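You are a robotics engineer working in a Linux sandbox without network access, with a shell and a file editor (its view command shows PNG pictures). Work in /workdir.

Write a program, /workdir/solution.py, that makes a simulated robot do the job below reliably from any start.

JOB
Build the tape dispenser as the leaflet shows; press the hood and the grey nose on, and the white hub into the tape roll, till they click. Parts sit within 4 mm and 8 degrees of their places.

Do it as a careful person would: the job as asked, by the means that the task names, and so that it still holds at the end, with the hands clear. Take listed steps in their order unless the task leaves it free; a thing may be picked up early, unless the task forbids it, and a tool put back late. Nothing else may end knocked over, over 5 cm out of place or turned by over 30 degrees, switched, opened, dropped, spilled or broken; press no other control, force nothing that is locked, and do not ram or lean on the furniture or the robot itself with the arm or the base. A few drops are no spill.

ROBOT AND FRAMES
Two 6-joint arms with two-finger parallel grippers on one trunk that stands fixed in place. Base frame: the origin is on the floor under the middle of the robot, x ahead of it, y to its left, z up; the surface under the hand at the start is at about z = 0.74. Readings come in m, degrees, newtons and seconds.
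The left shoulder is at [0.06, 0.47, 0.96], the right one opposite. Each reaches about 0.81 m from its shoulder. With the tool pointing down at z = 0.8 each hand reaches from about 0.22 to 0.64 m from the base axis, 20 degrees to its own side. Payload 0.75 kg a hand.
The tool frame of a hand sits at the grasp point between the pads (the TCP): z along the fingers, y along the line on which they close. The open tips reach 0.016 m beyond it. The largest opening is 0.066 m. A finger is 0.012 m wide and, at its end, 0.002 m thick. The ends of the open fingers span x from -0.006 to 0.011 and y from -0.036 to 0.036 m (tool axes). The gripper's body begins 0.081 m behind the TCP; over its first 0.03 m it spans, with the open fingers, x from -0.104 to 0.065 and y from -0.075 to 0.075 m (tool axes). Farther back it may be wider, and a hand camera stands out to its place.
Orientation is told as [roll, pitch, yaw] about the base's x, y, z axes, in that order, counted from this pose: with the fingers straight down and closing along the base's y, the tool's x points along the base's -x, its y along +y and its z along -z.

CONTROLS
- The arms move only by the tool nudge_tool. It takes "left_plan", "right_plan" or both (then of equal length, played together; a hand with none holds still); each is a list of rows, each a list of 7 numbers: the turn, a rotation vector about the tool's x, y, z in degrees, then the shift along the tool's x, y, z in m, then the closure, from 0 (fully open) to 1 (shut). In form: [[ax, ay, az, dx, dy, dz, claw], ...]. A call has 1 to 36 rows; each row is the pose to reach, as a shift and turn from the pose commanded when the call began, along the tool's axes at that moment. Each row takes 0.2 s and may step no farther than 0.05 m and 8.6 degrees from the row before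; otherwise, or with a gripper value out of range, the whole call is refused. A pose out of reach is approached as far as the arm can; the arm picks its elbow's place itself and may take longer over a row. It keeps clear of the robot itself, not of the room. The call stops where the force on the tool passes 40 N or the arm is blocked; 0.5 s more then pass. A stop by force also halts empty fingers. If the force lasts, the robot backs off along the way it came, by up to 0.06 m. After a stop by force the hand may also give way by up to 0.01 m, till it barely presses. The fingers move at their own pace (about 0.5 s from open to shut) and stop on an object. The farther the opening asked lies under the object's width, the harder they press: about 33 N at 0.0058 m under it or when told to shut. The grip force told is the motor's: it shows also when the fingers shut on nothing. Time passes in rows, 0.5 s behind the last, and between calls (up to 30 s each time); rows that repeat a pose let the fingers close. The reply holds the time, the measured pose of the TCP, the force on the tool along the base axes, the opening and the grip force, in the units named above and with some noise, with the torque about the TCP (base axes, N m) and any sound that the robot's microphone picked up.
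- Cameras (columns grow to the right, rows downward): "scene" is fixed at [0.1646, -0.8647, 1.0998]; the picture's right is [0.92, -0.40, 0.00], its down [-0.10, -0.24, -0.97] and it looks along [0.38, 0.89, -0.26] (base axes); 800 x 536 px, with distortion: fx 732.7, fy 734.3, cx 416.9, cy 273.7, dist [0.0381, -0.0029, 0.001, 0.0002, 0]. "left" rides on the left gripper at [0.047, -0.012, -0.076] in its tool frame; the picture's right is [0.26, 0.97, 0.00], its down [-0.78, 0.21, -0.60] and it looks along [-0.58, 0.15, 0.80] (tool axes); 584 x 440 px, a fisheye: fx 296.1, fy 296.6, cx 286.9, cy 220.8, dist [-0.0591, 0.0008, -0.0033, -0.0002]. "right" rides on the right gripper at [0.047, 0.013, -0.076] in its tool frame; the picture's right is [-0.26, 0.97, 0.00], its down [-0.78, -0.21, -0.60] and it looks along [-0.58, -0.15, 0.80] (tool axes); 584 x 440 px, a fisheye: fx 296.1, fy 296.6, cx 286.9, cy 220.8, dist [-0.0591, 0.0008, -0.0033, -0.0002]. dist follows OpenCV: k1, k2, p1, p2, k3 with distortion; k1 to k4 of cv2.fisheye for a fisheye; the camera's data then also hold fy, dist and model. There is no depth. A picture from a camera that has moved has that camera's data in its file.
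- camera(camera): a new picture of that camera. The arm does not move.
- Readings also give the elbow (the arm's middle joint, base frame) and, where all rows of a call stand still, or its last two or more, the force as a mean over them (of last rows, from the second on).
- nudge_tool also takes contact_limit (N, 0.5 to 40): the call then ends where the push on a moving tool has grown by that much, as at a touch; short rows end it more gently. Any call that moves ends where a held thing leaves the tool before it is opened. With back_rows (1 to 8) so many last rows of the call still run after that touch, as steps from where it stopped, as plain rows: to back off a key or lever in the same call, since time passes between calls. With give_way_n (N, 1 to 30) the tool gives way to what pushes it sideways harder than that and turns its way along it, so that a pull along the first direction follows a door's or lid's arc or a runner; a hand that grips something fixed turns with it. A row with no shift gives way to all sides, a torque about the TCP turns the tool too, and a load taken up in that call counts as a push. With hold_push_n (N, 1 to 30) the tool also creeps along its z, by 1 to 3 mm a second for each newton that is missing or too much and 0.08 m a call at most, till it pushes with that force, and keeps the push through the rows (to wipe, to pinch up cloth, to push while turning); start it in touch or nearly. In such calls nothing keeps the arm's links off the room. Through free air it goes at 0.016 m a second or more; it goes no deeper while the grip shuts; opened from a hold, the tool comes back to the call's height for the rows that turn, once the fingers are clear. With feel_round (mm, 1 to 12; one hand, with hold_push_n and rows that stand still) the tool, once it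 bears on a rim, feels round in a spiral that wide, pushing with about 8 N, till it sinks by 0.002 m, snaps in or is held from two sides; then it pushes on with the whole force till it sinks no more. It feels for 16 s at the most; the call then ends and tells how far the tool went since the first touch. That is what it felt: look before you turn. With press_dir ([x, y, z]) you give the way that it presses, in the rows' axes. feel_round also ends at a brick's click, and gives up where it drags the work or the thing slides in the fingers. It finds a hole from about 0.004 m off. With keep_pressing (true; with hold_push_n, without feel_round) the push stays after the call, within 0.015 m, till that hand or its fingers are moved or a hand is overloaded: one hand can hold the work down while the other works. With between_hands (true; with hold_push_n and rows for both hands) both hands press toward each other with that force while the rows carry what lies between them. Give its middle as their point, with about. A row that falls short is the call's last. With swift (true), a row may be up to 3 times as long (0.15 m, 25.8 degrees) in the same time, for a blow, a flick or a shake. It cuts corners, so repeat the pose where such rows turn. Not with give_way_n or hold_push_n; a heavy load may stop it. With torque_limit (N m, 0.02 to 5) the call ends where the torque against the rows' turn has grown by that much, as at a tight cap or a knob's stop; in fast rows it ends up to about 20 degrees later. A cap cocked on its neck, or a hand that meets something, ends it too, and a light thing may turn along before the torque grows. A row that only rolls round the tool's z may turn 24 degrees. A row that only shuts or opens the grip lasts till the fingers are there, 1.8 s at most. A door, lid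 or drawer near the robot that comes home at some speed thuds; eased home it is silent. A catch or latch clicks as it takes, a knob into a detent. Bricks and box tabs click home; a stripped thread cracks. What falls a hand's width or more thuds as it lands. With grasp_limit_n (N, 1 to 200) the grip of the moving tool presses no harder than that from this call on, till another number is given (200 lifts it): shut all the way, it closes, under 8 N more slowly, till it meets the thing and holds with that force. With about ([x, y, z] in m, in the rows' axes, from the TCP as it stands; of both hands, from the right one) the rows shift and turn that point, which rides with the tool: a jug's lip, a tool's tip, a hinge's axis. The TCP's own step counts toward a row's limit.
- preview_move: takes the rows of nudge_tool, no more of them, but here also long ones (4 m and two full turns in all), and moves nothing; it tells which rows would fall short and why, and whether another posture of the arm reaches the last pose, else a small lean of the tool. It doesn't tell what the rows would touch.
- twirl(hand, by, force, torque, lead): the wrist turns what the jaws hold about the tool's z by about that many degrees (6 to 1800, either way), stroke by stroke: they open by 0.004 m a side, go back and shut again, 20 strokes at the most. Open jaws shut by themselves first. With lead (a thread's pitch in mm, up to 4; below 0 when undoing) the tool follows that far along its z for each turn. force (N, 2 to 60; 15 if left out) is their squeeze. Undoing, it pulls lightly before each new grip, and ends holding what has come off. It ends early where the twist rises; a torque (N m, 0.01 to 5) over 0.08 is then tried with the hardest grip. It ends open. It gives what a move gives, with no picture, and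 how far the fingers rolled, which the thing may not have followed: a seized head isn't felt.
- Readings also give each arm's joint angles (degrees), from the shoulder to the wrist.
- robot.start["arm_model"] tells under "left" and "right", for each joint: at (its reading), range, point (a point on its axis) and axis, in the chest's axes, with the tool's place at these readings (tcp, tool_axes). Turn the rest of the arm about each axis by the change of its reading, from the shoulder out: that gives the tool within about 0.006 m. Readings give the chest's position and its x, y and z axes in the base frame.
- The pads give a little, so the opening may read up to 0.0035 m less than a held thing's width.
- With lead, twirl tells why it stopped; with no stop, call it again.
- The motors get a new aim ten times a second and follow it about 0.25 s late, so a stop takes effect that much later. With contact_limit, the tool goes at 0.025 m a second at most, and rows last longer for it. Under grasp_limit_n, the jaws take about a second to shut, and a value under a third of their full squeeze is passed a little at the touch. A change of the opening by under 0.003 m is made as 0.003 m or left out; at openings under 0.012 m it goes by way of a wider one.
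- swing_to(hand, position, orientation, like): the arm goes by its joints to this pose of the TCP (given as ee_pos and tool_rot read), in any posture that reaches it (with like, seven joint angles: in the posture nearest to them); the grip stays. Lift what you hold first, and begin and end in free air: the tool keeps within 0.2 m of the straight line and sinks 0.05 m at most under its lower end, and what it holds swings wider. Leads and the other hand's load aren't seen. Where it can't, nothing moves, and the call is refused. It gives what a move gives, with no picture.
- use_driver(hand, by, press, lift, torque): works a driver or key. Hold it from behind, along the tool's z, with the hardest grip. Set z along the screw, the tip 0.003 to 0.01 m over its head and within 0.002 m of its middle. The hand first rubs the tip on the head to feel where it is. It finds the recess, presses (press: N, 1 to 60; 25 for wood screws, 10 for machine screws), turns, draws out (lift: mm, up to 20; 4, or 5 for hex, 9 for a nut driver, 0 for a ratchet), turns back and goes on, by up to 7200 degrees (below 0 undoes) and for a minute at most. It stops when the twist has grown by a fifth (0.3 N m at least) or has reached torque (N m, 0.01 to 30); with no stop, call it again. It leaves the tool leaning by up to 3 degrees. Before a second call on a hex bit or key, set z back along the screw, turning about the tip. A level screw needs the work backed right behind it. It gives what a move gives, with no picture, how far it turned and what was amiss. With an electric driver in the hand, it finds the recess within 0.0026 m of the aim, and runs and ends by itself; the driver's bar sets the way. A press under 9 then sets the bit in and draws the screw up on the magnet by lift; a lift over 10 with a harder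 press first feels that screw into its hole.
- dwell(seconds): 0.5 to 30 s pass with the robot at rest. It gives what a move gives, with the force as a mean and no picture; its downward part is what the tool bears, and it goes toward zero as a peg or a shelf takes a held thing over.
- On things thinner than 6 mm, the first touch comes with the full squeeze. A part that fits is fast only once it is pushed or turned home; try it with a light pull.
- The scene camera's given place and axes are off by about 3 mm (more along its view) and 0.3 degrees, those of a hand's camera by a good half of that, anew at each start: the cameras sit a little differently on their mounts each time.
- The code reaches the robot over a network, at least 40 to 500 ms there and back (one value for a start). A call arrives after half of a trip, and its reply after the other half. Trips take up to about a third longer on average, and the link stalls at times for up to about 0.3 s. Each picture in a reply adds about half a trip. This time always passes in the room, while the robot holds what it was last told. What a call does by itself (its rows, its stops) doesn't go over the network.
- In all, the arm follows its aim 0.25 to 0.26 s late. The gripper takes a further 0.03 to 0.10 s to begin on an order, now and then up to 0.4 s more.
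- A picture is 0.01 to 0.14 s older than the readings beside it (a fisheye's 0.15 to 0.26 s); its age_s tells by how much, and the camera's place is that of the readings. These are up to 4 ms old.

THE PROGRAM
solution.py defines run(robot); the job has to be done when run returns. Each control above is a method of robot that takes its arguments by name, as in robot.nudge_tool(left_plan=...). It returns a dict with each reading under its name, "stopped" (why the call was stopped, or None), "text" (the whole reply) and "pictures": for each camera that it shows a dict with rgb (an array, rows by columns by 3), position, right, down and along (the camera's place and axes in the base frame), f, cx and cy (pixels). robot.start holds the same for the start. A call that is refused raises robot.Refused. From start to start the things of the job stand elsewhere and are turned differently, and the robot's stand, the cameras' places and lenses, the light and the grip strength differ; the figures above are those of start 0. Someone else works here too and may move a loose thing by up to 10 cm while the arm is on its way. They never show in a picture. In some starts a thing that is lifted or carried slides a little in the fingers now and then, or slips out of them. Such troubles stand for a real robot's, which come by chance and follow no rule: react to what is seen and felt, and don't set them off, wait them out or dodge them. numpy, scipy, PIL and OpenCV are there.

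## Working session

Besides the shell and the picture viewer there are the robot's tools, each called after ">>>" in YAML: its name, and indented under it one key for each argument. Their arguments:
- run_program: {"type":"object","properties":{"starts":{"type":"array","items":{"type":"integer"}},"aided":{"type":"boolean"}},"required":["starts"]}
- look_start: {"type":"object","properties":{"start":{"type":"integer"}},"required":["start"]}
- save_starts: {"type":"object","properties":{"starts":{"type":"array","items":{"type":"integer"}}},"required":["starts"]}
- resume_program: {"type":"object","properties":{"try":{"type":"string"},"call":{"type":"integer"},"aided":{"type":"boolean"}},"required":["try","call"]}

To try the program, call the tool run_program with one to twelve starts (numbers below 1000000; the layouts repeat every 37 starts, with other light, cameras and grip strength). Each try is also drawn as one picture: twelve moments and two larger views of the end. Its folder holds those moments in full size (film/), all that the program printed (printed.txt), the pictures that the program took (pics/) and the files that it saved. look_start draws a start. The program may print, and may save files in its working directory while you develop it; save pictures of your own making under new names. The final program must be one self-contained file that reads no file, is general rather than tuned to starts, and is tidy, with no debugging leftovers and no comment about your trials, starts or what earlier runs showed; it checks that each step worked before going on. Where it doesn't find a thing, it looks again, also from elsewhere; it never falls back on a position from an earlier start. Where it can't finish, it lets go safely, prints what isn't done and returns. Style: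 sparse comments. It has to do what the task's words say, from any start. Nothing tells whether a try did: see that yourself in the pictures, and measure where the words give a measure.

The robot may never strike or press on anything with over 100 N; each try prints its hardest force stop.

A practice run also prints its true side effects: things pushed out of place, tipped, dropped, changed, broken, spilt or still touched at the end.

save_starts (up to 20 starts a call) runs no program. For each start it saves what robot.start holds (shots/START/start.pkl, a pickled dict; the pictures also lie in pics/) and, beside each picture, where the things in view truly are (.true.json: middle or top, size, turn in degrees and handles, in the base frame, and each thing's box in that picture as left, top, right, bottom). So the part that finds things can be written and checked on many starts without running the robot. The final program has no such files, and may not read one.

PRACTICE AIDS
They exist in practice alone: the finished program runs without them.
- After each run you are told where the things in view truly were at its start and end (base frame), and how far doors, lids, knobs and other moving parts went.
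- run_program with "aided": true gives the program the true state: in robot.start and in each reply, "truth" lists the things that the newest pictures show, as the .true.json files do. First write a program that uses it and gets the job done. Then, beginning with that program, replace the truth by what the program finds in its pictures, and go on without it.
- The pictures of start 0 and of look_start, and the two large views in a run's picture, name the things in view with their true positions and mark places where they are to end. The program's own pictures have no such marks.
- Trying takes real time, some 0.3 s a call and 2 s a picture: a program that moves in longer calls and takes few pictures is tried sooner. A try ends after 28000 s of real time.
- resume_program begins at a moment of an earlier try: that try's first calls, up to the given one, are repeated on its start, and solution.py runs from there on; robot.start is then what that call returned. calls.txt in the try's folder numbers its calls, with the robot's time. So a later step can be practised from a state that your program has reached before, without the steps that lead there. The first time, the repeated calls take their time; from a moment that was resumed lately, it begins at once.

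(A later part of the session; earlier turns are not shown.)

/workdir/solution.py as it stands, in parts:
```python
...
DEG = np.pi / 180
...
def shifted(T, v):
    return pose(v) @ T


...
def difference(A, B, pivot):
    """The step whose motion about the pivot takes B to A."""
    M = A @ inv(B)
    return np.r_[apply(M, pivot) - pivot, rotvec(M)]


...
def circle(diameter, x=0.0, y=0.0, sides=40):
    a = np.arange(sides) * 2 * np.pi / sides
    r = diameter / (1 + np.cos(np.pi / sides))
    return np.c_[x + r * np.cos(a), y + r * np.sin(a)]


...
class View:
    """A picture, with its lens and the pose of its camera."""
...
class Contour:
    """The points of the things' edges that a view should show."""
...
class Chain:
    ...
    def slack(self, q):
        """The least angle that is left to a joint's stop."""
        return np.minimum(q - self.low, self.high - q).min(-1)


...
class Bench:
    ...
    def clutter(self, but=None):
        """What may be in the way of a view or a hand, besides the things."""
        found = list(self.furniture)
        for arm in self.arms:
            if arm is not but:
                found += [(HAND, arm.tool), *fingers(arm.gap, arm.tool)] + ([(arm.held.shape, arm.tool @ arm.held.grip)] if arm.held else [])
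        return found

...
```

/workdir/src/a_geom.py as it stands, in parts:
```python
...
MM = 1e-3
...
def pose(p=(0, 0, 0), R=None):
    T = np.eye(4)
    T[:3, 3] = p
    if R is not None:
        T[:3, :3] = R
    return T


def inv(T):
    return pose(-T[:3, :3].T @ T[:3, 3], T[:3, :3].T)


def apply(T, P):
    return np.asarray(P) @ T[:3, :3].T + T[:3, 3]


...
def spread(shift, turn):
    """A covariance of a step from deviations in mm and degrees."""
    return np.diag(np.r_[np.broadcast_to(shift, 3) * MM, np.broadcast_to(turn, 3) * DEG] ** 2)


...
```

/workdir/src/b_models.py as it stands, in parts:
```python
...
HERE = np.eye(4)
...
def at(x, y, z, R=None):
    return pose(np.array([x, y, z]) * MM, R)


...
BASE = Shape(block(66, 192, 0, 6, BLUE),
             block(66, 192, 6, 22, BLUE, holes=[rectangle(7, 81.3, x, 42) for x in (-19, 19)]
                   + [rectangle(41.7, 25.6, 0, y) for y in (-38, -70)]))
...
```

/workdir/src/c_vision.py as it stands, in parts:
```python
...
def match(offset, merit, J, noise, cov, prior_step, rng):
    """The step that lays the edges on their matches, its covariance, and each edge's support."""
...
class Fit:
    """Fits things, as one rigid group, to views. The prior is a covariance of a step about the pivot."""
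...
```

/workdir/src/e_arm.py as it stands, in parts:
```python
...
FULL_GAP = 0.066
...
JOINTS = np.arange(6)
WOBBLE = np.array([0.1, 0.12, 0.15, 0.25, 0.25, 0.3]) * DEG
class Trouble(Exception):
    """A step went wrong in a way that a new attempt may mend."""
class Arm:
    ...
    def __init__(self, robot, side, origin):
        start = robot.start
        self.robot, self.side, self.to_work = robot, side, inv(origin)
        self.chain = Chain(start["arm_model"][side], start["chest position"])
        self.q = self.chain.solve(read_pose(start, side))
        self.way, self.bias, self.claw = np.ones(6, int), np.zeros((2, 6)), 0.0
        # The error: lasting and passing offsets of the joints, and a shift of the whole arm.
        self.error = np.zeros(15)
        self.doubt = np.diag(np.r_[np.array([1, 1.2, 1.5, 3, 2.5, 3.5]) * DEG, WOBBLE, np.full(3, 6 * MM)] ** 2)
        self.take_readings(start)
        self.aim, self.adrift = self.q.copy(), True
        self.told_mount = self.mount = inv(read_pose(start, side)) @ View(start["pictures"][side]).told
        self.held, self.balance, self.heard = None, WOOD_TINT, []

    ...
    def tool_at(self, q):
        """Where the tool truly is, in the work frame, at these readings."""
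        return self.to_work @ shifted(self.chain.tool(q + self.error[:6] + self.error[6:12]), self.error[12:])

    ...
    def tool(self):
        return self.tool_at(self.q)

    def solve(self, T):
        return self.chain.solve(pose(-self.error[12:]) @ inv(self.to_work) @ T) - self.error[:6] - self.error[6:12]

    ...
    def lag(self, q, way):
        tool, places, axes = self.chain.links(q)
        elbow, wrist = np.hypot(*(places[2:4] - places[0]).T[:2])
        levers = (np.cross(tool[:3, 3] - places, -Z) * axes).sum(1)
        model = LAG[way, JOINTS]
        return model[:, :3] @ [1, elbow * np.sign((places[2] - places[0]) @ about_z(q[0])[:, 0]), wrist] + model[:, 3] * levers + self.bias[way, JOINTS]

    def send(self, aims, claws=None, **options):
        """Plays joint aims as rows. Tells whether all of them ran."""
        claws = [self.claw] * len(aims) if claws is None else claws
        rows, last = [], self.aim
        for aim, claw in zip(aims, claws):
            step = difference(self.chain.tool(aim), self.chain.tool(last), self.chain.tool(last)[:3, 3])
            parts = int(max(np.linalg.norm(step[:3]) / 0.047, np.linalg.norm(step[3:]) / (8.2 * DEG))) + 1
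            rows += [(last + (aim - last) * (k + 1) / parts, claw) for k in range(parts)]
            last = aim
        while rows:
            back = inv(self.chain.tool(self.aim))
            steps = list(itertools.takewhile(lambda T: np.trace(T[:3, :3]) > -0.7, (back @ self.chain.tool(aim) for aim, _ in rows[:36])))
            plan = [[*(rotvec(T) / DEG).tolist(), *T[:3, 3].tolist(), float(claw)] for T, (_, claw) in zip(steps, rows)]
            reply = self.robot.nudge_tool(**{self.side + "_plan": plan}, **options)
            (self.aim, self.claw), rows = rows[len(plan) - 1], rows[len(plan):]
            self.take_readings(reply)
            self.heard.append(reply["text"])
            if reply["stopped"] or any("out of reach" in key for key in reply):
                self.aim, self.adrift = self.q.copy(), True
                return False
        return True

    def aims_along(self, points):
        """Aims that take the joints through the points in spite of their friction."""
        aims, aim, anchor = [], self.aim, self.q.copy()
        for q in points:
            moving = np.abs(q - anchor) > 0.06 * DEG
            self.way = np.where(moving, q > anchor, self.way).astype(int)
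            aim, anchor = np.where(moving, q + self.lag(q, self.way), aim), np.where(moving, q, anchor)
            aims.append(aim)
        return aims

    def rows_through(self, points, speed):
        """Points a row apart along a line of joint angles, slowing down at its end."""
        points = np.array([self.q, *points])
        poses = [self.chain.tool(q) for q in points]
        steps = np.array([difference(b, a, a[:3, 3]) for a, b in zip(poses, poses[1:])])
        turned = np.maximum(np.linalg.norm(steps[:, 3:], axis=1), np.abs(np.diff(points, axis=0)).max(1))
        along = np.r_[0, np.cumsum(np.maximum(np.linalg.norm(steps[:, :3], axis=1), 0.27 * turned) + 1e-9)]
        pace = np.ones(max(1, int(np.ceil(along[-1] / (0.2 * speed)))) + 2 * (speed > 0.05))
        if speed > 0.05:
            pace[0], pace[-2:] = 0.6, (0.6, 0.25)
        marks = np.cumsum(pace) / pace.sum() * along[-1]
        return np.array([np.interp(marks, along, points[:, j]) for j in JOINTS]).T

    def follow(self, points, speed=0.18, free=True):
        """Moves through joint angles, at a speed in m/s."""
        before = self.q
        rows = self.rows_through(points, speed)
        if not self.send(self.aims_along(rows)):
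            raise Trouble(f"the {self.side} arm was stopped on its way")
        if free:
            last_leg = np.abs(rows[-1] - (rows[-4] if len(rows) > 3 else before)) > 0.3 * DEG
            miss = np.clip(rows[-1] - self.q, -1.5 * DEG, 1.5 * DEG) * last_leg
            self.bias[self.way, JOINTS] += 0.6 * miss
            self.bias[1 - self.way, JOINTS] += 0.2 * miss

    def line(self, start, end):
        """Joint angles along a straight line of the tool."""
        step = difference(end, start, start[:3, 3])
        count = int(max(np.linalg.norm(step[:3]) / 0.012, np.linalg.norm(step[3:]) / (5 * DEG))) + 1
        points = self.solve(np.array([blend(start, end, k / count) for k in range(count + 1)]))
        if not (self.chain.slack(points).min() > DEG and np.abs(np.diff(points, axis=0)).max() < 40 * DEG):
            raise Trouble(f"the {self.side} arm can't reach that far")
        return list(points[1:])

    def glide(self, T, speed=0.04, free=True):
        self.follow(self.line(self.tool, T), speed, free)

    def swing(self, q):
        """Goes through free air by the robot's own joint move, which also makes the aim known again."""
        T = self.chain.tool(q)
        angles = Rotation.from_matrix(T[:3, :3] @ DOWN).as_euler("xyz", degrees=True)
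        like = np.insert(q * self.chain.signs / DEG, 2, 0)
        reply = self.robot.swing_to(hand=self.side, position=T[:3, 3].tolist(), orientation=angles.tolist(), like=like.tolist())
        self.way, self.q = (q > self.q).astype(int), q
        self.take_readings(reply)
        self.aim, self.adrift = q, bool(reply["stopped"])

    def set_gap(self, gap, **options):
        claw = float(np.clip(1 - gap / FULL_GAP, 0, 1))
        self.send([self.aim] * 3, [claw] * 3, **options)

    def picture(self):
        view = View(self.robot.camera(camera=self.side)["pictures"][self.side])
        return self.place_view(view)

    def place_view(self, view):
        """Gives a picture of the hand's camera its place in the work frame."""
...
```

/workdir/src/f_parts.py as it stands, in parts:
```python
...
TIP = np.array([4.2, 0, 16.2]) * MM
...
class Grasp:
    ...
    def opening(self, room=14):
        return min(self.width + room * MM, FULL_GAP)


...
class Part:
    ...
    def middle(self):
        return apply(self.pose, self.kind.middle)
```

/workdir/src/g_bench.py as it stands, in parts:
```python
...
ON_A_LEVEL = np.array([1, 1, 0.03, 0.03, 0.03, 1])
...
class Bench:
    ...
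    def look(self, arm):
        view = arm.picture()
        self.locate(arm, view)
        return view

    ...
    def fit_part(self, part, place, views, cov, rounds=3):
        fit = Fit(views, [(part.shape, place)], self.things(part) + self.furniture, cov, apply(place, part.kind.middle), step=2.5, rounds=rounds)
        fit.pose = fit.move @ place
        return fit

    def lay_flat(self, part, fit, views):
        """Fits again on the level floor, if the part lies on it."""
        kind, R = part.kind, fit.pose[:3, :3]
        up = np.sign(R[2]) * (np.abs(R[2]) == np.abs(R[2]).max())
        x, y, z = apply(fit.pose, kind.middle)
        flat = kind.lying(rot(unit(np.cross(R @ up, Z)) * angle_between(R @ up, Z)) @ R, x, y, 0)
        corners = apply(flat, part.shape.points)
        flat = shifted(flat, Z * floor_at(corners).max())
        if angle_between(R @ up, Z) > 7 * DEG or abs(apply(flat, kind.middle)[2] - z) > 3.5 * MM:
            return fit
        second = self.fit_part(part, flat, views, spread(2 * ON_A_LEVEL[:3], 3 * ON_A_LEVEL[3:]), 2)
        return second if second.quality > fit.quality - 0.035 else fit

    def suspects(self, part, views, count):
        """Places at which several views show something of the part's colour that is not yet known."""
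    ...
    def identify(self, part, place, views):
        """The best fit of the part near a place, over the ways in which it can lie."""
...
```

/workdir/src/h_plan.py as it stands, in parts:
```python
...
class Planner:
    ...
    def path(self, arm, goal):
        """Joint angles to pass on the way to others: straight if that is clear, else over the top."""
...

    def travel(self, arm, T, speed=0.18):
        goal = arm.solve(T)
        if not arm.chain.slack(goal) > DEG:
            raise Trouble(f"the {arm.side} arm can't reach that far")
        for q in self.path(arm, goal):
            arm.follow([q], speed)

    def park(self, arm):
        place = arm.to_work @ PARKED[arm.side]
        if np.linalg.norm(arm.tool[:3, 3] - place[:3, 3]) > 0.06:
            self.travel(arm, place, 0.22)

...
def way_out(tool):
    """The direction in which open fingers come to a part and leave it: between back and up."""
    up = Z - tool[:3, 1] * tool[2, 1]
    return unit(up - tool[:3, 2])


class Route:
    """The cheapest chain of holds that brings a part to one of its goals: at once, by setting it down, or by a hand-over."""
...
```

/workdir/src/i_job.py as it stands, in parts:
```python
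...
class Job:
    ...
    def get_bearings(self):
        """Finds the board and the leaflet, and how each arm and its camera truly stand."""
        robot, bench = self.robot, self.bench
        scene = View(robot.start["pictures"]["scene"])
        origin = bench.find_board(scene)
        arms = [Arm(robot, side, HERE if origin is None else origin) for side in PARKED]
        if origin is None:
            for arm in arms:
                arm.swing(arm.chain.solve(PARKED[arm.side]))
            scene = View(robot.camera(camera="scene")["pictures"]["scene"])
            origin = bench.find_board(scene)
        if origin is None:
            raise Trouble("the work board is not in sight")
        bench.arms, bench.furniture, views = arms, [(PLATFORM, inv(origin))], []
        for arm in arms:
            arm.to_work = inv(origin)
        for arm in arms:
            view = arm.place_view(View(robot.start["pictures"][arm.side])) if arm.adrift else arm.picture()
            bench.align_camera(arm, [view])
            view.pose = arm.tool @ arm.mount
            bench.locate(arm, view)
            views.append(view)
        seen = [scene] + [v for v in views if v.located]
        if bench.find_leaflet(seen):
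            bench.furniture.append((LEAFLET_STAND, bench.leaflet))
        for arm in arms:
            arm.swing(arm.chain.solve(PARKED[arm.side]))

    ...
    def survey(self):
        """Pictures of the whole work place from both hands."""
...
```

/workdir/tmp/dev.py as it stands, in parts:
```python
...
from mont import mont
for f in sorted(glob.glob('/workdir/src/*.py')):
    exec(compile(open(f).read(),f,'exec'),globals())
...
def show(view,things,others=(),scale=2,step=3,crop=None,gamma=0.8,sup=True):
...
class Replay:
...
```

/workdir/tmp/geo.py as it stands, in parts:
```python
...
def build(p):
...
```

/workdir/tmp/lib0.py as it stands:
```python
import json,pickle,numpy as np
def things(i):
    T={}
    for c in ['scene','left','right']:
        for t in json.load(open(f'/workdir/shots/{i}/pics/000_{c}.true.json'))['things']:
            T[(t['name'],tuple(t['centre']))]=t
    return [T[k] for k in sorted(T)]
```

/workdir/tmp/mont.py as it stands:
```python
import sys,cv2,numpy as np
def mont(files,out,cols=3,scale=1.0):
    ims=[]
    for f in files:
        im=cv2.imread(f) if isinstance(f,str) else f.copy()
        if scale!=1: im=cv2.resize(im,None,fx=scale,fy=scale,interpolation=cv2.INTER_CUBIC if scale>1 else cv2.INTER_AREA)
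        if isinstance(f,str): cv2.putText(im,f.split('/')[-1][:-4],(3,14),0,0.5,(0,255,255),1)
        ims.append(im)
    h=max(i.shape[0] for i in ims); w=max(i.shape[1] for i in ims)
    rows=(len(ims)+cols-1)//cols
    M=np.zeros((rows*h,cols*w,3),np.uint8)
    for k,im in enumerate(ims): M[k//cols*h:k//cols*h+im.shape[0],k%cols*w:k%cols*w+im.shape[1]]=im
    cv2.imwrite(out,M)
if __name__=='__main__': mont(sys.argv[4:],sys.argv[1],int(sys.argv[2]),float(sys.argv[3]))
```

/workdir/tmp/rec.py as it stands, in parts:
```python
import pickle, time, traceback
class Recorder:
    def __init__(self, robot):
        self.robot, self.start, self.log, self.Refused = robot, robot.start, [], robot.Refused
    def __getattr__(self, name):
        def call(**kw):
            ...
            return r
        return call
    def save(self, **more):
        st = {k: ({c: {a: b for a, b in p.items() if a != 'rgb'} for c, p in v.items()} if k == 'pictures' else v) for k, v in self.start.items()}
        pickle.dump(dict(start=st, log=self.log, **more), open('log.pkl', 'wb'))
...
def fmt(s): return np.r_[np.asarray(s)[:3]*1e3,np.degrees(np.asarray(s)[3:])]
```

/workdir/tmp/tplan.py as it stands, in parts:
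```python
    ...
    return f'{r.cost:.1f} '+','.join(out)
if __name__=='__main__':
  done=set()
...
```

View /workdir/start0/pics/000_scene.png

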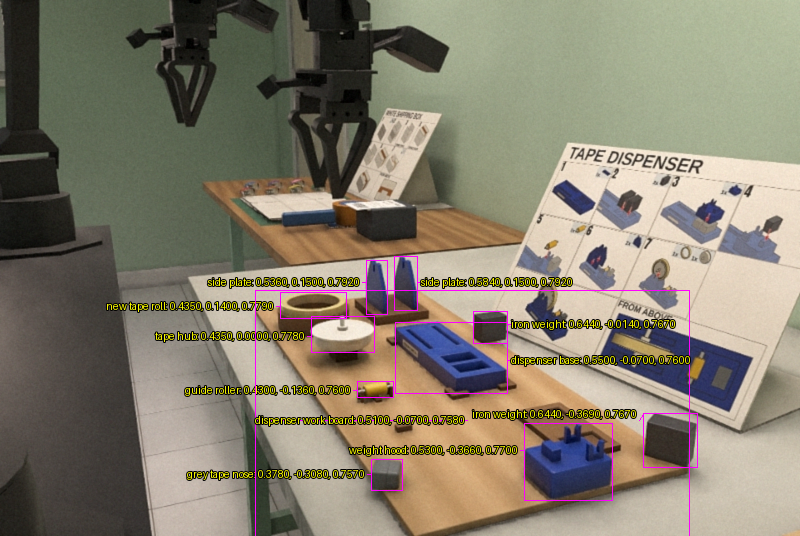

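```bash
cd /workdir && cat > build.sh <<'EOF'
#!/bin/bash
# build.sh [extra dev files appended]; without extras the lines marked "# DEV" are stripped
cd /workdir
if [ $# -eq 0 ]; then cat src/*.py | grep -v '# DEV$' > solution.py; else cat src/*.py "$@" > solution.py; fi
python3 -m py_compile solution.py && wc -l solution.py
EOF
python3 - <<'EOF'
import re
f='/workdir/src/e_arm.py'; s=open(f).read()
a=s.index("    def aims_along"); b=s.index("    def rows_through")
s=s[:a]+'''    def aims_along(self, points):
        """Aims that take the joints through the points in spite of their friction, and each joint's last run."""
        aims, aim, anchor, run = [], self.aim, self.q.copy(), np.zeros(6)
        for q in points:
            onward = (q > anchor) == self.way
            moving = (np.abs(q - anchor) > 0.06 * DEG) | (onward & (run > 0))
            run = np.where(moving, run * onward + np.abs(q - anchor), run)
            self.way = np.where(moving, q > anchor, self.way).astype(int)
            aim, anchor = np.where(moving, q + self.lag(q, self.way), aim), np.where(moving, q, anchor)
            aims.append(aim)
        return aims, run

'''+s[b:]
a=s.index("    def follow"); b=s.index("    def line")
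s=s[:a]+'''    def follow(self, points, speed=0.18, free=True, gap=None):
        """Moves through joint angles, at a speed in m/s. In free air it learns from what it falls short."""
        rows = self.rows_through(points, speed)
        aims, run = self.aims_along(rows)
        if not self.send(aims, gap):
            raise Trouble(f"the {self.side} arm was stopped on its way")
        miss = (rows[-1] - self.q) * (run > 0.3 * DEG)
        self.last_miss = difference(self.tool, self.tool_at(rows[-1]), self.tool[:3, 3])  # DEV
        if free and self.adrift:
            self.aim, self.adrift = self.aim - miss, False
        elif free:
            miss = np.clip(miss, -1.5 * DEG, 1.5 * DEG)
            self.bias[self.way, JOINTS] += 0.6 * miss
            self.bias[1 - self.way, JOINTS] += 0.2 * miss

'''+s[b:]
s=s.replace('''    def send(self, aims, claws=None, **options):
        """Plays joint aims as rows. Tells whether all of them ran."""
        claws = [self.claw] * len(aims) if claws is None else claws
        rows, last = [], self.aim
        for aim, claw in zip(aims, claws):
''','''    def send(self, aims, gap=None, **options):
        """Plays joint aims as rows. Tells whether all of them ran."""
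        self.claw = self.claw if gap is None else float(np.clip(1 - gap / FULL_GAP, 0, 1))
        rows, last = [], self.aim
        for aim in aims:
''').replace("rows += [(last + (aim - last) * (k + 1) / parts, claw) for k in range(parts)]","rows += [last + (aim - last) * (k + 1) / parts for k in range(parts)]")
s=s.replace("for aim, _ in rows[:36]","for aim in rows[:36]").replace("float(claw)] for T, (_, claw) in zip(steps, rows)]","self.claw] for T in steps]").replace("(self.aim, self.claw), rows = rows[len(plan) - 1], rows[len(plan):]","self.aim, rows = rows[len(plan) - 1], rows[len(plan):]")
s=s.replace('''        claw = float(np.clip(1 - gap / FULL_GAP, 0, 1))
        self.send([self.aim] * 3, [claw] * 3, **options)
''','''        self.send([self.aim] * 3, gap, **options)
''')
s=s.replace('''    def swing(self, q):''','''    def approach(self, T, out, distance=0.016):
        """Comes slowly to a pose, each joint from its own side, so that friction acts alike every time."""
        goal, near, far = (self.solve(shifted(T, out * d)) for d in (0, 0.4 * distance, distance))
        if not self.chain.slack(np.array([goal, far])).min() > DEG:
            raise Trouble(f"the {self.side} arm can't reach that far")
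        side = np.sign(far - goal)
        far, near = (goal + side * np.maximum(np.abs(q - goal), least * WOBBLE) for q, least in ((far, 3.2), (near, 0.8)))
        self.follow([far, near, goal], 0.025)

    def press(self, direction, force, rows=5, **options):
        """Pushes along a direction with a force. Tells how far the tool went."""
        before = self.tool
        along = direction @ self.tool_at(self.aim - self.lag(self.q, self.way))[:3, :3]
        self.send([self.aim] * rows, hold_push_n=force, press_dir=along.tolist(), **options)
        self.aim, self.adrift = self.q + self.lag(self.q, self.way), True
        return (self.tool[:3, 3] - before[:3, 3]) @ direction

    def swing(self, q):''')
s=s.replace("self.aim, self.adrift = self.q.copy(), True\n        self.told_mount","self.aim, self.adrift = self.q.copy(), False\n        self.told_mount")
open(f,'w').write(s)

f='/workdir/src/i_job.py'; s=open(f).read()
s=s.replace('''        if origin is None:
            for arm in arms:
                arm.swing''','''        hidden = origin is None
        if hidden:
            for arm in arms:
                arm.swing''').replace('view = arm.place_view(View(robot.start["pictures"][arm.side])) if arm.adrift else arm.picture()','view = arm.picture() if hidden else arm.place_view(View(robot.start["pictures"][arm.side]))')
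open(f,'w').write(s)

f='/workdir/src/h_plan.py'; s=open(f).read()
s=s.replace('''    def travel(self, arm, T, speed=0.18):''','''    def travel(self, arm, T, speed=0.18, gap=None):''').replace("            arm.follow([q], speed)\n","            arm.follow([q], speed, gap=gap)\n")
open(f,'w').write(s)
EOF
cat tmp/t4.py; python3 - <<'EOF'
import sys; sys.path.insert(0,'/workdir/tmp')
from lib0 import things
import numpy as np
for i in range(37):
    T=things(i); b=[t for t in T if t['name']=='dispenser base'][0]['centre']
    o=f'{i:2d} base {b[0]:.2f},{b[1]:.2f}'
    for t in T:
        if any(k in t['name'] for k in('iron','hood','nose')):
            c=np.array(t['centre']); r=min(np.hypot(c[0]-.06,c[1]-s) for s in(.47,-.47))
            o+=f" |{t['name'].split()[-1][0]} {(c[0]-b[0])*1e3:4.0f},{(c[1]-b[1])*1e3:4.0f} r{r:.2f} t{t['tilt']:.0f}"
    print(o)
EOF
```

```text
from dev import *
from lib0 import things
P=pickle.load(open('startposes.pkl','rb'))
def report(b,V,i,ims):
    T=things(i); c0=np.r_[[t for t in T if t['name']=='dispenser base'][0]['centre'][:2],0.749]
    for part,key in((b.hood,'hood'),(b.weights[0],'iron'),(b.weights[1],'iron'),(b.nose,'nose')):
        t0=time.time(); S=b.suspects(part,V,4); t1=time.time(); F=[b.identify(part,p,V) for p in S]; tr=[t for t in T if key in t['name']]
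        out=[]
        for p,f in zip(S,F):
            if f is None: continue
            m=apply(f.pose,part.kind.middle); t=min(tr,key=lambda t:np.linalg.norm(t['centre']-c0-m)); e=(m-(t['centre']-c0))*1e3
            out.append(f"q{f.quality:.2f}/{f.count} "+(f"e{e.round(1)} t{np.degrees(np.arccos(np.abs(f.pose[2,:3]).max())):.0f}/{t['tilt']} y{(np.degrees(np.arctan2(f.pose[1,0],f.pose[0,0]))-t['yaw']-90+180)%360-180:.0f}" if np.linalg.norm(e)<15 else f'@{(m*1e3).round()[:2]}'))
        print(i,key,' | '.join(out),'%.1f+%.1fs'%(t1-t0,time.time()-t1),flush=True)
        F=[f for f in F if f]
        if F: f=max(F,key=lambda f:f.quality); part.pose=f.pose
if sys.argv[1]=='run':
    for run in sys.argv[2:]:
        R=Replay(run); J=Job(R); J.get_bearings(); V=J.survey(); report(J.bench,V,int(run.split('start')[1])%37,[])
else:
  for i in map(int,sys.argv[1:]):
    s=pickle.load(open(f'../shots/{i}/start.pkl','rb')); b=Bench(None); V=[]
    for c in('scene','left','right'):
        v=View(s['pictures'][c]); v.pose=P[i,c][0]
        if c!='scene': v.hiding=fingers(0.066,inv(inv(read_pose(s,c))@v.told))
        v.set_balance(b.things()); V.append(v)
    if b.find_leaflet(V): b.furniture=[(LEAFLET_STAND,b.leaflet)]
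    for v in V: v.others=b.furniture
    report(b,V,i,[])
 0 base 0.55,-0.07 |n -172,-238 r0.36 t90 |w   94,-299 r0.59 t0 |w   94,  56 r0.74 t0 |h  -20,-296 r0.48 t0
 1 base 0.50,0.08 |n    6,-356 r0.49 t90 |w   76, -62 r0.69 t0 |w  118,-216 r0.65 t16 |h  -71,-264 r0.47 t0
 2 base 0.55,-0.07 |n -176, -61 r0.46 t90 |w   57,-336 r0.55 t0 |w   71,-140 r0.62 t0 |h  -51,-241 r0.47 t0
 3 base 0.50,0.03 |n -203,  57 r0.45 t90 |w  123,-206 r0.64 t0 |w  133,-295 r0.61 t90 |h -134,-210 r0.42 t0
 4 base 0.45,0.08 |n   -4,-357 r0.43 t90 |w   80, 119 r0.54 t0 |w   86, -95 r0.66 t0 |h  -80,-182 r0.48 t0
 5 base 0.50,-0.02 |n -192,-233 r0.33 t115 |w   72, -23 r0.67 t0 |w  115,-189 r0.61 t0 |h  -41,-185 r0.48 t0
 6 base 0.50,0.03 |n  -21,-207 r0.51 t90 |w  121, -97 r0.69 t16 |w  125,-165 r0.66 t0 |h -190,-219 r0.38 t11
 7 base 0.50,0.03 |n -118, -13 r0.56 t90 |w   48,-300 r0.53 t0 |w   92, -66 r0.69 t0 |h -139,-213 r0.42 t0
 8 base 0.50,-0.02 |n -142,-238 r0.37 t90 |w   98, -37 r0.68 t0 |w  119,-142 r0.64 t14 |h -197, -96 r0.43 t10
 9 base 0.55,-0.02 |n -149,-157 r0.45 t90 |w   81,-208 r0.62 t0 |w   94,-276 r0.61 t0 |h  -50,-242 r0.49 t0
10 base 0.45,-0.02 |n   13,-376 r0.41 t90 |w   53,-138 r0.54 t0 |w   95, -68 r0.62 t0 |h -128,-141 r0.41 t0
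11 base 0.50,0.03 |n -210,  34 r0.47 t90 |w   19,-350 r0.48 t90 |w   97, -85 r0.68 t0 |h -127,-293 r0.38 t0
12 base 0.45,0.03 |n -180,  18 r0.47 t90 |w   81,-266 r0.53 t0 |w  132, -95 r0.66 t90 |h  -62,-173 r0.46 t0
13 base 0.50,-0.02 |n  -29, 132 r0.55 t90 |w   86,  35 r0.70 t0 |w  113,-165 r0.62 t19 |h -205, -91 r0.43 t8
14 base 0.45,0.08 |n -148, -18 r0.47 t90 |w   60,-131 r0.61 t0 |w  115, -39 r0.66 t16 |h  -29,-339 r0.42 t9
15 base 0.50,0.03 |n -213, -15 r0.51 t90 |w   55,-296 r0.54 t0 |w  110,  41 r0.68 t21 |h -156,-315 r0.34 t0
16 base 0.55,0.03 |n -149, -27 r0.58 t90 |w  114, -65 r0.74 t17 |w  133,  92 r0.71 t90 |h -152,-267 r0.41 t0
17 base 0.45,0.03 |n -181,-269 r0.31 t90 |w   28,-133 r0.56 t0 |w   88, -27 r0.67 t0 |h  -62,-159 r0.47 t0
18 base 0.55,0.03 |n -202,-216 r0.40 t90 |w   82, -93 r0.70 t0 |w  126,-172 r0.70 t90 |h -123,-220 r0.46 t0
19 base 0.50,-0.02 |n -109,-333 r0.35 t116 |w  119,-152 r0.63 t14 |w  122,-267 r0.59 t15 |h -175,-262 r0.32 t0
20 base 0.55,-0.07 |n -147,-111 r0.45 t90 |w   87, -58 r0.67 t0 |w   88,-235 r0.60 t0 |h  -53,-180 r0.49 t0
21 base 0.50,0.03 |n  -28,-223 r0.50 t90 |w   78,  22 r0.67 t0 |w  113,-204 r0.63 t18 |h -145,-242 r0.39 t0
22 base 0.50,0.03 |n   -2,-139 r0.57 t90 |w   81,-268 r0.57 t0 |w  138,-225 r0.64 t90 |h -162,-284 r0.35 t0
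23 base 0.55,0.08 |n -112,-118 r0.57 t90 |w   82, 102 r0.64 t0 |w   99,-123 r0.73 t0 |h -201,-206 r0.45 t9
24 base 0.55,-0.02 |n  -61,-109 r0.55 t90 |w   90,  85 r0.71 t0 |w   94, -87 r0.69 t0 |h -157,-286 r0.37 t0
25 base 0.50,-0.02 |n -135,-332 r0.33 t90 |w   30,-250 r0.51 t0 |w  115,-209 r0.61 t18 |h  -43,-314 r0.42 t0
26 base 0.55,-0.02 |n -209, 178 r0.42 t90 |w   95,  88 r0.71 t0 |w  121,-116 r0.70 t15 |h  -33,-196 r0.52 t0
27 base 0.50,0.03 |n -213,  15 r0.48 t90 |w   25,-306 r0.50 t0 |w   81,-131 r0.64 t0 |h -151,-306 r0.35 t0
28 base 0.45,-0.07 |n -151,-200 r0.31 t90 |w   71, -21 r0.60 t0 |w  135, 106 r0.68 t90 |h -134,-258 r0.29 t0
29 base 0.55,0.03 |n   20,-384 r0.52 t90 |w   84,-113 r0.69 t0 |w  133,-181 r0.70 t90 |h -176,-264 r0.39 t0
30 base 0.45,-0.02 |n  -60, -32 r0.53 t90 |w   31,-334 r0.44 t17 |w   94, 133 r0.60 t0 |h  -75,-280 r0.36 t0
31 base 0.45,0.03 |n  -38,-176 r0.48 t90 |w   87, -55 r0.65 t0 |w  138,-199 r0.61 t90 |h  -40,-248 r0.43 t0
32 base 0.50,0.08 |n -111,-261 r0.44 t90 |w   95, -38 r0.69 t0 |w  133,-169 r0.69 t90 |h -193,-177 r0.45 t11
33 base 0.50,-0.02 |n -169,-233 r0.35 t90 |w   48,-312 r0.51 t0 |w  118,-290 r0.58 t0 |h  -39,-294 r0.43 t0
34 base 0.50,-0.07 |n -214,-177 r0.32 t90 |w   49,-305 r0.50 t0 |w  121, -81 r0.65 t15 |h  -54,-172 r0.45 t0
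35 base 0.50,-0.02 |n -212,-196 r0.34 t90 |w   89,-252 r0.56 t0 |w  131,-171 r0.64 t90 |h -152,-323 r0.31 t14
36 base 0.55,-0.02 |n   18,-289 r0.53 t90 |w   87,  93 r0.70 t0 |w  108,-224 r0.64 t23 |h -127,-334 r0.38 t12
```

```bash
cd /workdir && cat >> src/g_bench.py <<'EOF'
EOF
python3 - <<'EOF'
f='/workdir/src/g_bench.py'; s=open(f).read()
s=s.replace('''    def lay_flat(''','''    def fit_grip(self, arm, view, shift, turn):
        """Measures how the held part sits in the fingers, given how far it may have moved (mm, degrees)."""
        part, tool, hiding = arm.held, view.pose @ inv(arm.mount), view.hiding
        axes = np.kron(np.eye(2), tool[:3, :3])
        view.hiding = hiding[:2]
        cov = axes @ spread((shift, 0.3 + 0.15 * shift, shift), (0.3 * turn, turn, 0.3 * turn)) @ axes.T
        fit = Fit([view], [(part.shape, tool @ part.grip)], self.things() + self.furniture, cov, apply(tool, TIP), step=2.5)
        if fit.quality > 0.3:
            part.grip = inv(tool) @ fit.move @ tool @ part.grip
        view.hiding = hiding[:2] + [(part.shape, inv(arm.mount) @ part.grip)]
        return fit

    def lay_flat(''')
open(f,'w').write(s.rstrip('\n')+'\n\n\n')
EOF
cat > tmp/p_x1.py <<'EOF'
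def brief(t): 
    import re
    return ' ; '.join(l[:160] for l in t.split('\n') if not re.match(r'(left|right)_(ee_pos|tool_rot|joint|elbow|ft_torque|contact_force|finger)|chest|time',l))
def run(robot):
    robot=Recorder(robot)
    try:
        J=Job(robot); J.get_bearings(); V=J.survey(); b=J.bench; pl=J.planner
        f=Fit(V,[(BASE,b.base)],[t for t in b.things() if t[0] is not BASE],spread(ON_A_LEVEL[:3],ON_A_LEVEL[3:]),np.zeros(3)); b.base=f.move@b.base
        print('base',fmt(difference(b.base,HERE,np.zeros(3))),f.quality)
        for part in (b.hood,*b.weights,b.nose):
            F=[f for f in (b.identify(part,p,V) for p in b.suspects(part,V,3)) if f]
            f=max(F,key=lambda f:f.quality*min(1,f.count/80)); part.pose=f.pose; print(part.name,part.middle*1e3,round(f.quality,2))
        pockets=[b.base@at(0,-38,24),b.base@at(0,-70,24)]
        def do(part,seats,depth,force):
            r=Route(pl,part,[S@pose(R=R) for S in seats for R in part.kind.same]); print(part.name,r.cost,[(a.side,g.width,h) for a,g,h,_ in r.legs])
            for arm,g,how,goal in r.legs:
                for o in b.arms:
                    if o is not arm: pl.park(o)
                tool=part.pose@g.tool; out=way_out(tool)
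                pl.travel(arm,shifted(tool,out*0.045),gap=g.opening()); v=b.look(arm)
                f=b.fit_part(part,part.pose,[v]+V,spread(2,3)); print(' refit',round(f.quality,2),fmt(difference(f.pose,part.pose,part.middle))); part.pose=f.pose
                tool=part.pose@g.tool
                arm.glide(shifted(tool,out*0.025)); arm.approach(tool,out,0.02); print(' miss',fmt(arm.last_miss))
                v=b.look(arm); print(' at grasp',fmt(difference(arm.tool,tool,tool[:3,3])),round(v.fit.quality,2))
                arm.set_gap(0); print(' gap',arm.gap,brief(arm.heard[-1]),arm.force)
                part.grip,part.grasp,arm.held=inv(arm.tool)@part.pose,g,part; g0=part.grip
                def grip(tag,*d):
                    v=b.look(arm); g1=part.grip; f=b.fit_grip(arm,v,*d); print(' grip',tag,robot.count(),round(v.fit.quality,2),round(f.quality,2),f.count,fmt(difference(part.grip,g1,TIP)),arm.gap)
                grip('shut',3,8)
                arm.glide(shifted(arm.tool,Z*0.04),0.05); print(' lift miss',fmt(arm.last_miss)); grip('lifted',2,5)
                d=depth if how=='seat' else 0
                rim=shifted(goal,Z*(d+2.5*MM))
                pl.travel(arm,shifted(rim,Z*0.02)@inv(part.grip),0.12); grip('over',1,3)
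                for k in range(3):
                    arm.approach(rim@inv(part.grip),Z); m=arm.last_miss; grip('rim',0.5,1)
                    e=fmt(difference(arm.tool@part.grip,rim,apply(rim,part.kind.middle))); print('  miss',fmt(m),'seen',e)
                    if np.abs(e[:2]).max()<0.5 and np.abs(e[3:]).max()<0.8: break
                print(' force before',arm.force)
                for k,(F,rows) in enumerate([(6,10),(6,10)]+([(force,12)] if how=='seat' else [])):
                    w=arm.press(-Z,F,rows); print(' press',F,round(w*1e3,1),arm.force,fmt(difference(arm.tool@part.grip,goal,apply(goal,part.kind.middle))),brief(arm.heard[-1]))
                grip('down',1.5,3); print(' seat err',fmt(difference(arm.tool@part.grip,goal,apply(goal,part.kind.middle))))
                arm.set_gap(g.opening(8)); part.pose,part.grip,arm.held=goal,None,None
                arm.glide(shifted(arm.tool,way_out(arm.tool)*0.04)); v=b.look(arm)
                f=b.fit_part(part,part.pose,[v],spread(2,3)); print(' left at',round(f.quality,2),fmt(difference(f.pose,part.pose,part.middle))); part.pose=f.pose
            return goal
        for w in sorted(b.weights,key=lambda w:abs(w.middle[1])<0.1):
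            g=do(w,pockets,0.016,8); pockets=[S for S in pockets if abs(S[1,3]-g[1,3])>0.01]
        do(b.hood,[b.base@at(0,-54,22)],0.020,25)
        do(b.nose,[b.hood.pose@at(0,-18,38.5)],0.012,25)
    except Trouble as e: traceback.print_exc(file=__import__('sys').stdout)
    finally: robot.save()
EOF
python3 - <<'EOF'
f='/workdir/tmp/rec.py'; s=open(f).read()
s=s.replace("    def save(","    def count(self): return '#%d/p%d'%(len(self.log),sum(l[0]=='camera' for l in self.log))\n    def save(")
open(f,'w').write(s)
EOF
./build.sh tmp/rec.py tmp/p_x1.py
```

```text
1491 solution.py
```

>>> run_program:
  starts: [4]

```text
start 4: the program crashed; ended at 178 s after 95 calls; force stops 1, the hardest at 40 N; side effects: none; picture: runs/012_start4/film.png
truly, at the start (base frame, m): side plate middle [0.436, 0.3, 0.792], turned -90.0 degrees; iron weight middle [0.53, 0.199, 0.767], turned 50.0 degrees; side plate middle [0.484, 0.3, 0.792], turned -90.0 degrees; iron weight middle [0.536, -0.015, 0.767], turned 29.0 degrees; guide roller middle [0.33, 0.014, 0.76], turned -90.0 degrees; tape hub middle [0.335, 0.15, 0.778], turned -90.0 degrees; weight hood middle [0.37, -0.102, 0.77], turned -107.0 degrees; grey tape nose middle [0.446, -0.277, 0.748], turned 119.0 degrees; new tape roll middle [0.335, 0.29, 0.779], turned -90.0 degrees; dispenser base middle [0.45, 0.08, 0.76], turned -90.0 degrees; dispenser work board middle [0.41, 0.08, 0.758], turned -90.0 degrees; tape dispenser leaflet middle [0.734, 0.133, 0.873], turned -92.0 degrees
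truly, at the end (base frame, m): side plate middle [0.436, 0.3, 0.792], turned -90.0 degrees; iron weight middle [0.452, 0.044, 0.773], turned -90.0 degrees; side plate middle [0.484, 0.3, 0.792], turned -90.0 degrees; iron weight middle [0.452, 0.012, 0.773], turned 90.0 degrees; guide roller middle [0.331, 0.015, 0.76], turned -90.0 degrees; tape hub middle [0.336, 0.15, 0.778], turned -90.0 degrees; weight hood middle [0.452, 0.027, 0.792], turned -90.0 degrees; grey tape nose middle [0.446, -0.277, 0.748], turned 119.0 degrees; new tape roll middle [0.335, 0.29, 0.779], turned -90.0 degrees; dispenser base middle [0.452, 0.081, 0.76], turned -90.0 degrees; dispenser work board middle [0.411, 0.08, 0.758], turned -90.0 degrees; tape dispenser leaflet middle [0.734, 0.133, 0.873], turned -92.0 degrees
12 -0.01]
 at grasp [-0.16  1.22 -0.59  0.28  0.2   0.  ] 0.66
 gap 0.0462 left_mean force: [1.82, -0.01, -0.26] ; right_mean force: [-6.54, -6.47, 5.4] ; right joints allow a turn about the tool's z of: [80.0, -270.0] [-6.51 -6.5   5.4 ]
 grip shut #78/p27 0.66 0.65 500 [ 1.28  0.25 -0.98 -0.19  0.53 -0.1 ] 0.0462
 lift miss [ 0.47 -0.77  1.2   0.15 -0.12 -0.13]
 grip lifted #80/p28 0.72 0.69 498 [-0.01  0.02 -0.03 -0.04 -0.01 -0.01] 0.0462
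 grip over #84/p29 0.55 0.67 499 [ 0.04  0.01  0.01  0.02  0.07 -0.01] 0.0462
 grip rim #86/p30 0.51 0.64 497 [-0.01 -0.    0.    0.   -0.04  0.  ] 0.0462
  miss [-0.66  1.29  2.3   0.06  0.23 -0.2 ] seen [-2.09  1.83  2.01  0.01  0.25 -0.07]
 grip rim #88/p31 0.5 0.64 499 [ 0.01  0.   -0.01  0.02  0.03  0.01] 0.0462
  miss [ 0.89 -0.78  0.62  0.07 -0.08 -0.31] seen [ 0.03 -0.08  0.37  0.07 -0.03 -0.3 ]
 force before [0.1 0.3 4.1]
 press 6 20.9 [-1.8  -1.93  6.14] [ 0.92 -0.21  2.01  0.47 -0.17 -0.04] left_mean force: [1.11, 0.01, -0.09] ; right_mean force: [-1.81, -1.92, 6.14] ; right joints allow a turn about the tool's z of: [60.0, -290.0]
 press 6 0.1 [-2.86 -2.96 10.47] [ 1.15 -0.04  1.91  0.56 -0.16 -0.14] left_mean force: [1.08, -0.28, 0.06] ; right_mean force: [-2.87, -2.95, 10.47] ; right joints allow a turn about the tool's z of: [60.0, -290.0]
 press 25 1.0 [-11.42 -13.69  20.28] [ 1.6   1.64  0.99  1.32 -0.11 -0.07] left_mean force: [0.99, -0.24, -0.29] ; right_mean force: [-11.48, -13.64, 20.28] ; right joints allow a turn about the tool's z of: [60.0, -290.0] ; heard: snap ; stops so far: 1, the hardest at 40 N ; stopped in row 7 (right hand): the force on the tool passed its limit at 40 N (the readings are from after the stop); the commanded pose is now the measured one
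 grip down #92/p32 0.47 0.68 500 [-0.14  0.04 -0.4   0.04 -1.42  0.01] 0.0462
 seat err [0.99 0.98 1.16 0.14 0.05 0.  ]
 left at 0.66 [-0.04  0.29 -0.29  1.13  0.35 -0.09]
nose inf []
Traceback (most recent call last):
  File "solution.py", line 1489, in run
    do(b.nose,[b.hood.pose@at(0,-18,38.5)],0.012,25)
    ~~^^^^^^^^^^^^^^^^^^^^^^^^^^^^^^^^^^^^^^^^^^^^^^
  File "solution.py", line 1485, in do
    return goal
           ^^^^
UnboundLocalError: cannot access local variable 'goal' where it is not associated with a value
```

```bash
cd /workdir && head -52 runs/012_start4/printed.txt | sed -e 's/left_mean force.*z of: \[[^]]*\]//' | cut -c1-200; ls runs/012_start4
```

```text
base [-0.01  0.12 -0.   -0.01 -0.    0.01] 0.7221979596553985
hood [ -82.08 -187.79   19.37] 0.46
weight [ 80.45 118.9   18.  ] 0.85
weight [ 86.31 -95.14  18.02] 0.83
nose [  -4.86 -352.67   -2.3 ] 0.6
weight 0.6613521371993241 [('left', 0.04, 'seat')]
 refit 0.85 [-0.14  0.02  0.14  0.09 -0.29  0.12]
 miss [-0.13  0.62  1.    0.35 -0.16  0.02]
 at grasp [ 1.43  0.45  1.16  0.32 -0.19 -0.06] 0.73
 gap 0.0395  [-0.68 -0.96  6.07]
 grip shut #19/p7 0.71 0.79 120 [-1.46 -0.08 -0.01  1.55 -0.36  0.92] 0.0395
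 lift miss [-0.65 -0.95 -5.56  0.18  0.4  -0.16]
 grip lifted #21/p8 0.73 0.84 120 [-0.52 -0.11  0.1   0.03 -2.4  -0.04] 0.0395
 grip over #26/p9 0.62 0.78 120 [ 0.05  0.4  -0.26  0.53  0.06  0.4 ] 0.0395
 grip rim #28/p10 0.6 0.82 120 [ 0.04 -0.01 -0.09  0.06 -0.11  0.06] 0.0395
  miss [-0.59  0.    0.15  0.25  0.15 -0.1 ] seen [-0.12 -0.59  0.18  0.36  0.09 -0.14]
 grip rim #30/p11 0.6 0.81 120 [ 0.01 -0.01 -0.01  0.06  0.01  0.04] 0.0395
  miss [ 0.71  1.13  1.58 -0.01 -0.12  0.16] seen [ 1.24  0.12  1.84 -0.09 -0.25  0.16]
 grip rim #32/p12 0.59 0.79 120 [ 0.03 -0.01 -0.03  0.07  0.01  0.04] 0.0395
  miss [ 0.41  0.98 -0.27  0.04 -0.13 -0.1 ] seen [ 0.96  0.16  0.04  0.   -0.22 -0.09]
 force before [ 1.11 -1.89  3.3 ]
 press 6 5.5 [-1.74  2.34  8.34] [ 1.38  0.75 13.02 -0.33 -0.22  0.1 ] 
 press 6 4.5 [-1.83  2.55  8.12] [ 1.22  1.48  8.47 -0.14 -0.03  0.13] 
 press 8 8.4 [-2.99  3.44  9.18] [ 1.63  0.24  0.05 -0.41 -0.44 -0.29] 
 grip down #36/p13 0.49 0.82 120 [ 0.14 -0.06 -0.18  0.49 -0.    0.29] 0.0395
 seat err [ 1.52  0.09  0.49 -0.32 -0.94 -0.19]
 left at 0.81 [ 1.08 -0.33  0.74 -0.75 -2.86 -0.14]
weight 2.3179182192114656 [('right', 0.04, 'seat')]
 refit 0.82 [-0.21  0.33  0.49 -1.16 -0.73 -0.24]
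 miss [-2.33  0.87 -1.07 -0.29  0.48  0.36]
 at grasp [-2.78  1.81 -0.1   0.06 -0.05  0.48] 0.51
 gap 0.0397  [-12.31 -13.49   3.46]
 grip shut #48/p17 0.48 0.72 120 [ 1.2  -0.24 -0.39 -3.47 -1.81 -1.08] 0.0397
 lift miss [ -1.99  -4.04 -11.09  -0.97   0.67  -0.26]
 grip lifted #50/p18 0.5 0.74 120 [ 0.15  0.05 -0.16 -0.23  0.56 -0.36] 0.0397
 grip over #56/p19 0.52 0.73 120 [ 0.47  0.09 -0.42  0.29  2.12 -1.2 ] 0.0397
 grip rim #58/p20 0.51 0.63 120 [-0.18 -0.05  0.18  0.08 -0.02 -0.18] 0.0397
  miss [-0.01  0.97 -0.02 -0.02  0.01  0.11] seen [-0.71  1.76 -0.91 -0.01  0.08  0.4 ]
 grip rim #60/p21 0.51 0.6 120 [-0.1  -0.04  0.13  0.07 -0.11 -0.07] 0.0397
  miss [ 1.19  0.25  0.02  0.18 -0.35 -0.11] seen [ 0.72  0.82  0.17  0.09 -0.35  0.04]
 grip rim #62/p22 0.51 0.61 120 [-0.03 -0.01  0.02  0.06 -0.09 -0.01] 0.0397
  miss [ 0.47  0.14 -0.47  0.11  0.1   0.13] seen [-0.41  0.44 -0.28  0.1   0.11  0.26]
 force before [0.39 2.2  2.7 ]
 press 6 15.7 [1.85 0.92 5.31] [ 2.78 -0.34  2.63  0.63 -0.51  0.34] 
 press 6 0.1 [-2.08 -3.33  8.94] [ 2.75 -0.14  2.51  0.62 -0.42  0.38] 
 press 8 0.0 [-3.76 -4.74 10.24] [ 2.8   0.02  2.52  0.71 -0.5   0.32] 
 grip down #66/p23 0.5 0.73 120 [ 0.23 -0.02 -0.15  0.16  0.15 -0.04] 0.0397
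 seat err [ 2.02  0.27  1.98  1.07 -0.21  0.44]
 left at 0.86 [ 0.05  0.18 -0.23 -1.8   0.51  0.73]
hood 3.863983834558896 [('right', 0.048, 'seat')]
 refit 0.76 [ 1.78  5.83  1.26 -8.03  2.74 -0.22]
 miss [ 0.12  0.37 -0.23  0.14 -0.12 -0.01]
calls.txt
film
film.png
log.pkl
pics
printed.txt
solution.py
```

View /workdir/runs/012_start4/film.png

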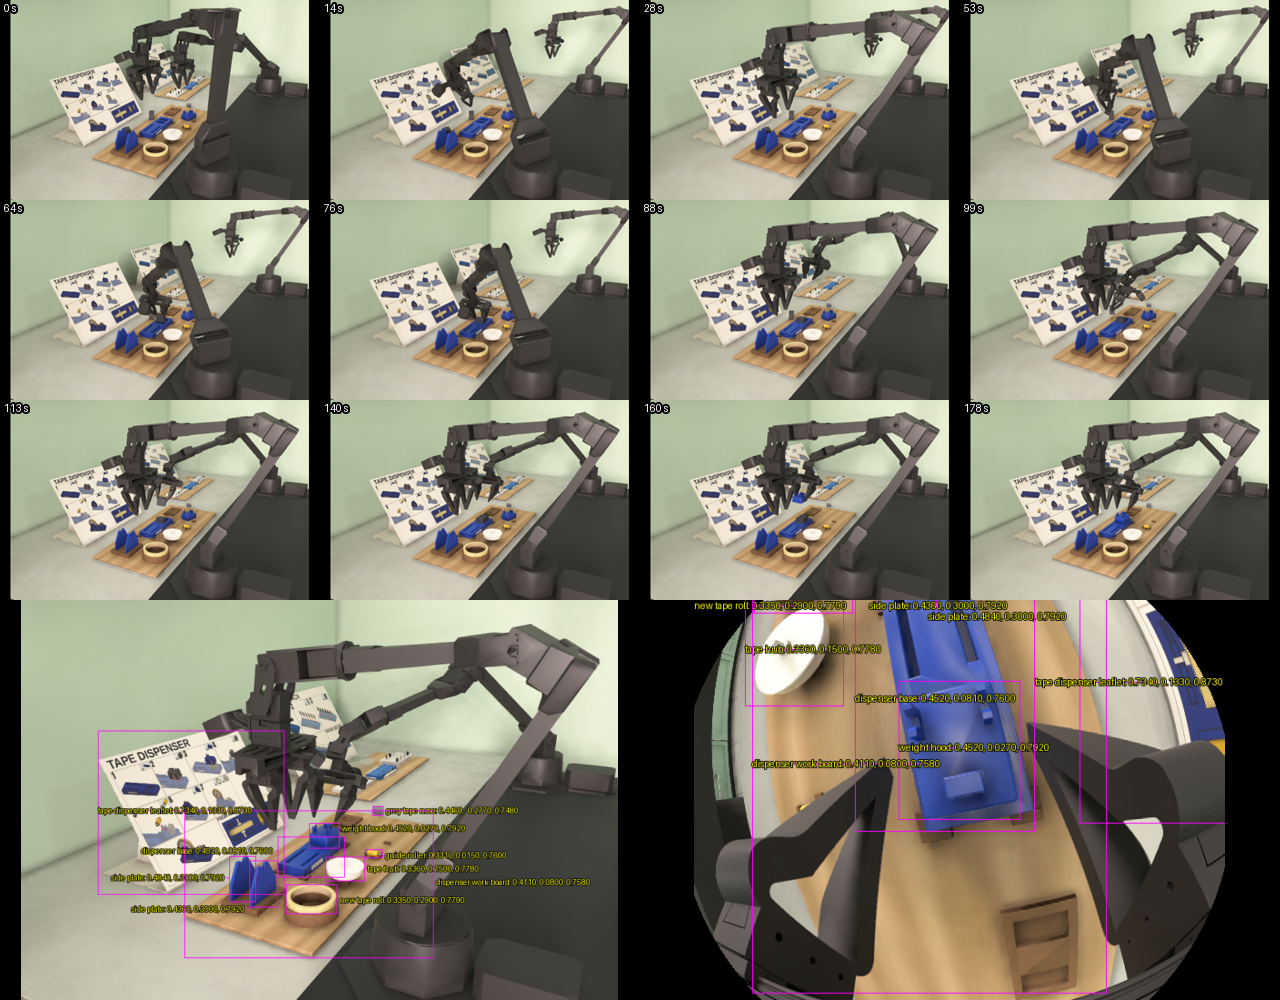

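```bash
cd /workdir/tmp && cat > rp.py <<'EOF'
"""replay(run, program=None): replays a run offline with that run's own solution.py (or current src + program); LOOKS holds every hand picture"""
from dev import *
import io,contextlib
def replay(run,program=None,stop=None,quiet=True):
    R=Replay(run,stop); G={'__name__':'x'}
    code=open(R.dir+'/solution.py').read() if program is None else ''.join(open(f).read() for f in sorted(glob.glob('/workdir/src/*.py'))+['/workdir/tmp/rec.py',program])
    exec(compile(code,'sol','exec'),G); G['Recorder'].save=lambda s,**k:None
    LOOKS=[]; B=G['Bench']; old=B.locate
    def locate(self,arm,view,*a,**k):
        G['bench']=self; guess=view.pose; r=old(self,arm,view,*a,**k); LOOKS.append(types.SimpleNamespace(view=view,things=self.things(),others=self.clutter(arm),arm=arm,n=R.n,guess=guess,q=arm.q,held=arm.held)); return r
    B.locate=locate
    try:
        with contextlib.redirect_stdout(io.StringIO() if quiet else sys.stdout): G['run'](R)
    except EndOfLog: pass
    except Exception as e: print('replay error',repr(e))
    return G,LOOKS
def look_at_call(LOOKS,n): return min(LOOKS,key=lambda l:abs(l.n-n))
def overlay(l,scale=1.5,crop=None):
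    v=l.view; im=show(v,l.things,l.others,scale=scale,crop=None)
    if l.held:
        h=v.hiding; v.hiding=h[:2]; c=Contour(v,[(h[2][0],v.pose@h[2][1])],l.things,2.5); v.hiding=h
        for p in (c.uv if c.count else []): cv2.circle(im,tuple(int(t) for t in ((p+0.5)*scale-0.5)*16),12,(0,255,255),-1,cv2.LINE_AA,4)
    if crop: x0,y0,x1,y1=[int(t*scale) for t in crop]; im=im[y0:y1,x0:x1]
    cv2.putText(im,f'#{l.n}',(3,14),0,0.5,(255,255,255)); return im
if __name__=='__main__':
    ns=[int(a) for a in sys.argv[2:]]; G,L=replay(sys.argv[1],stop=max(ns)+1); ims=[overlay(look_at_call(L,n),1.4 if len(ns)<3 else 1) for n in ns]
    w=2 if len(ims)<5 else 3
    ims+=[ims[0]*0]*(-len(ims)%w if len(ims)>1 else 0); cv2.imwrite('/workdir/tmp/o.png',np.vstack([np.hstack(ims[i:i+w]) for i in range(0,len(ims),w)]))
EOF
time python3 rp.py 012_start4 36 62
```

```text
real	0m15.268s
user	0m15.013s
sys	0m0.224s
```

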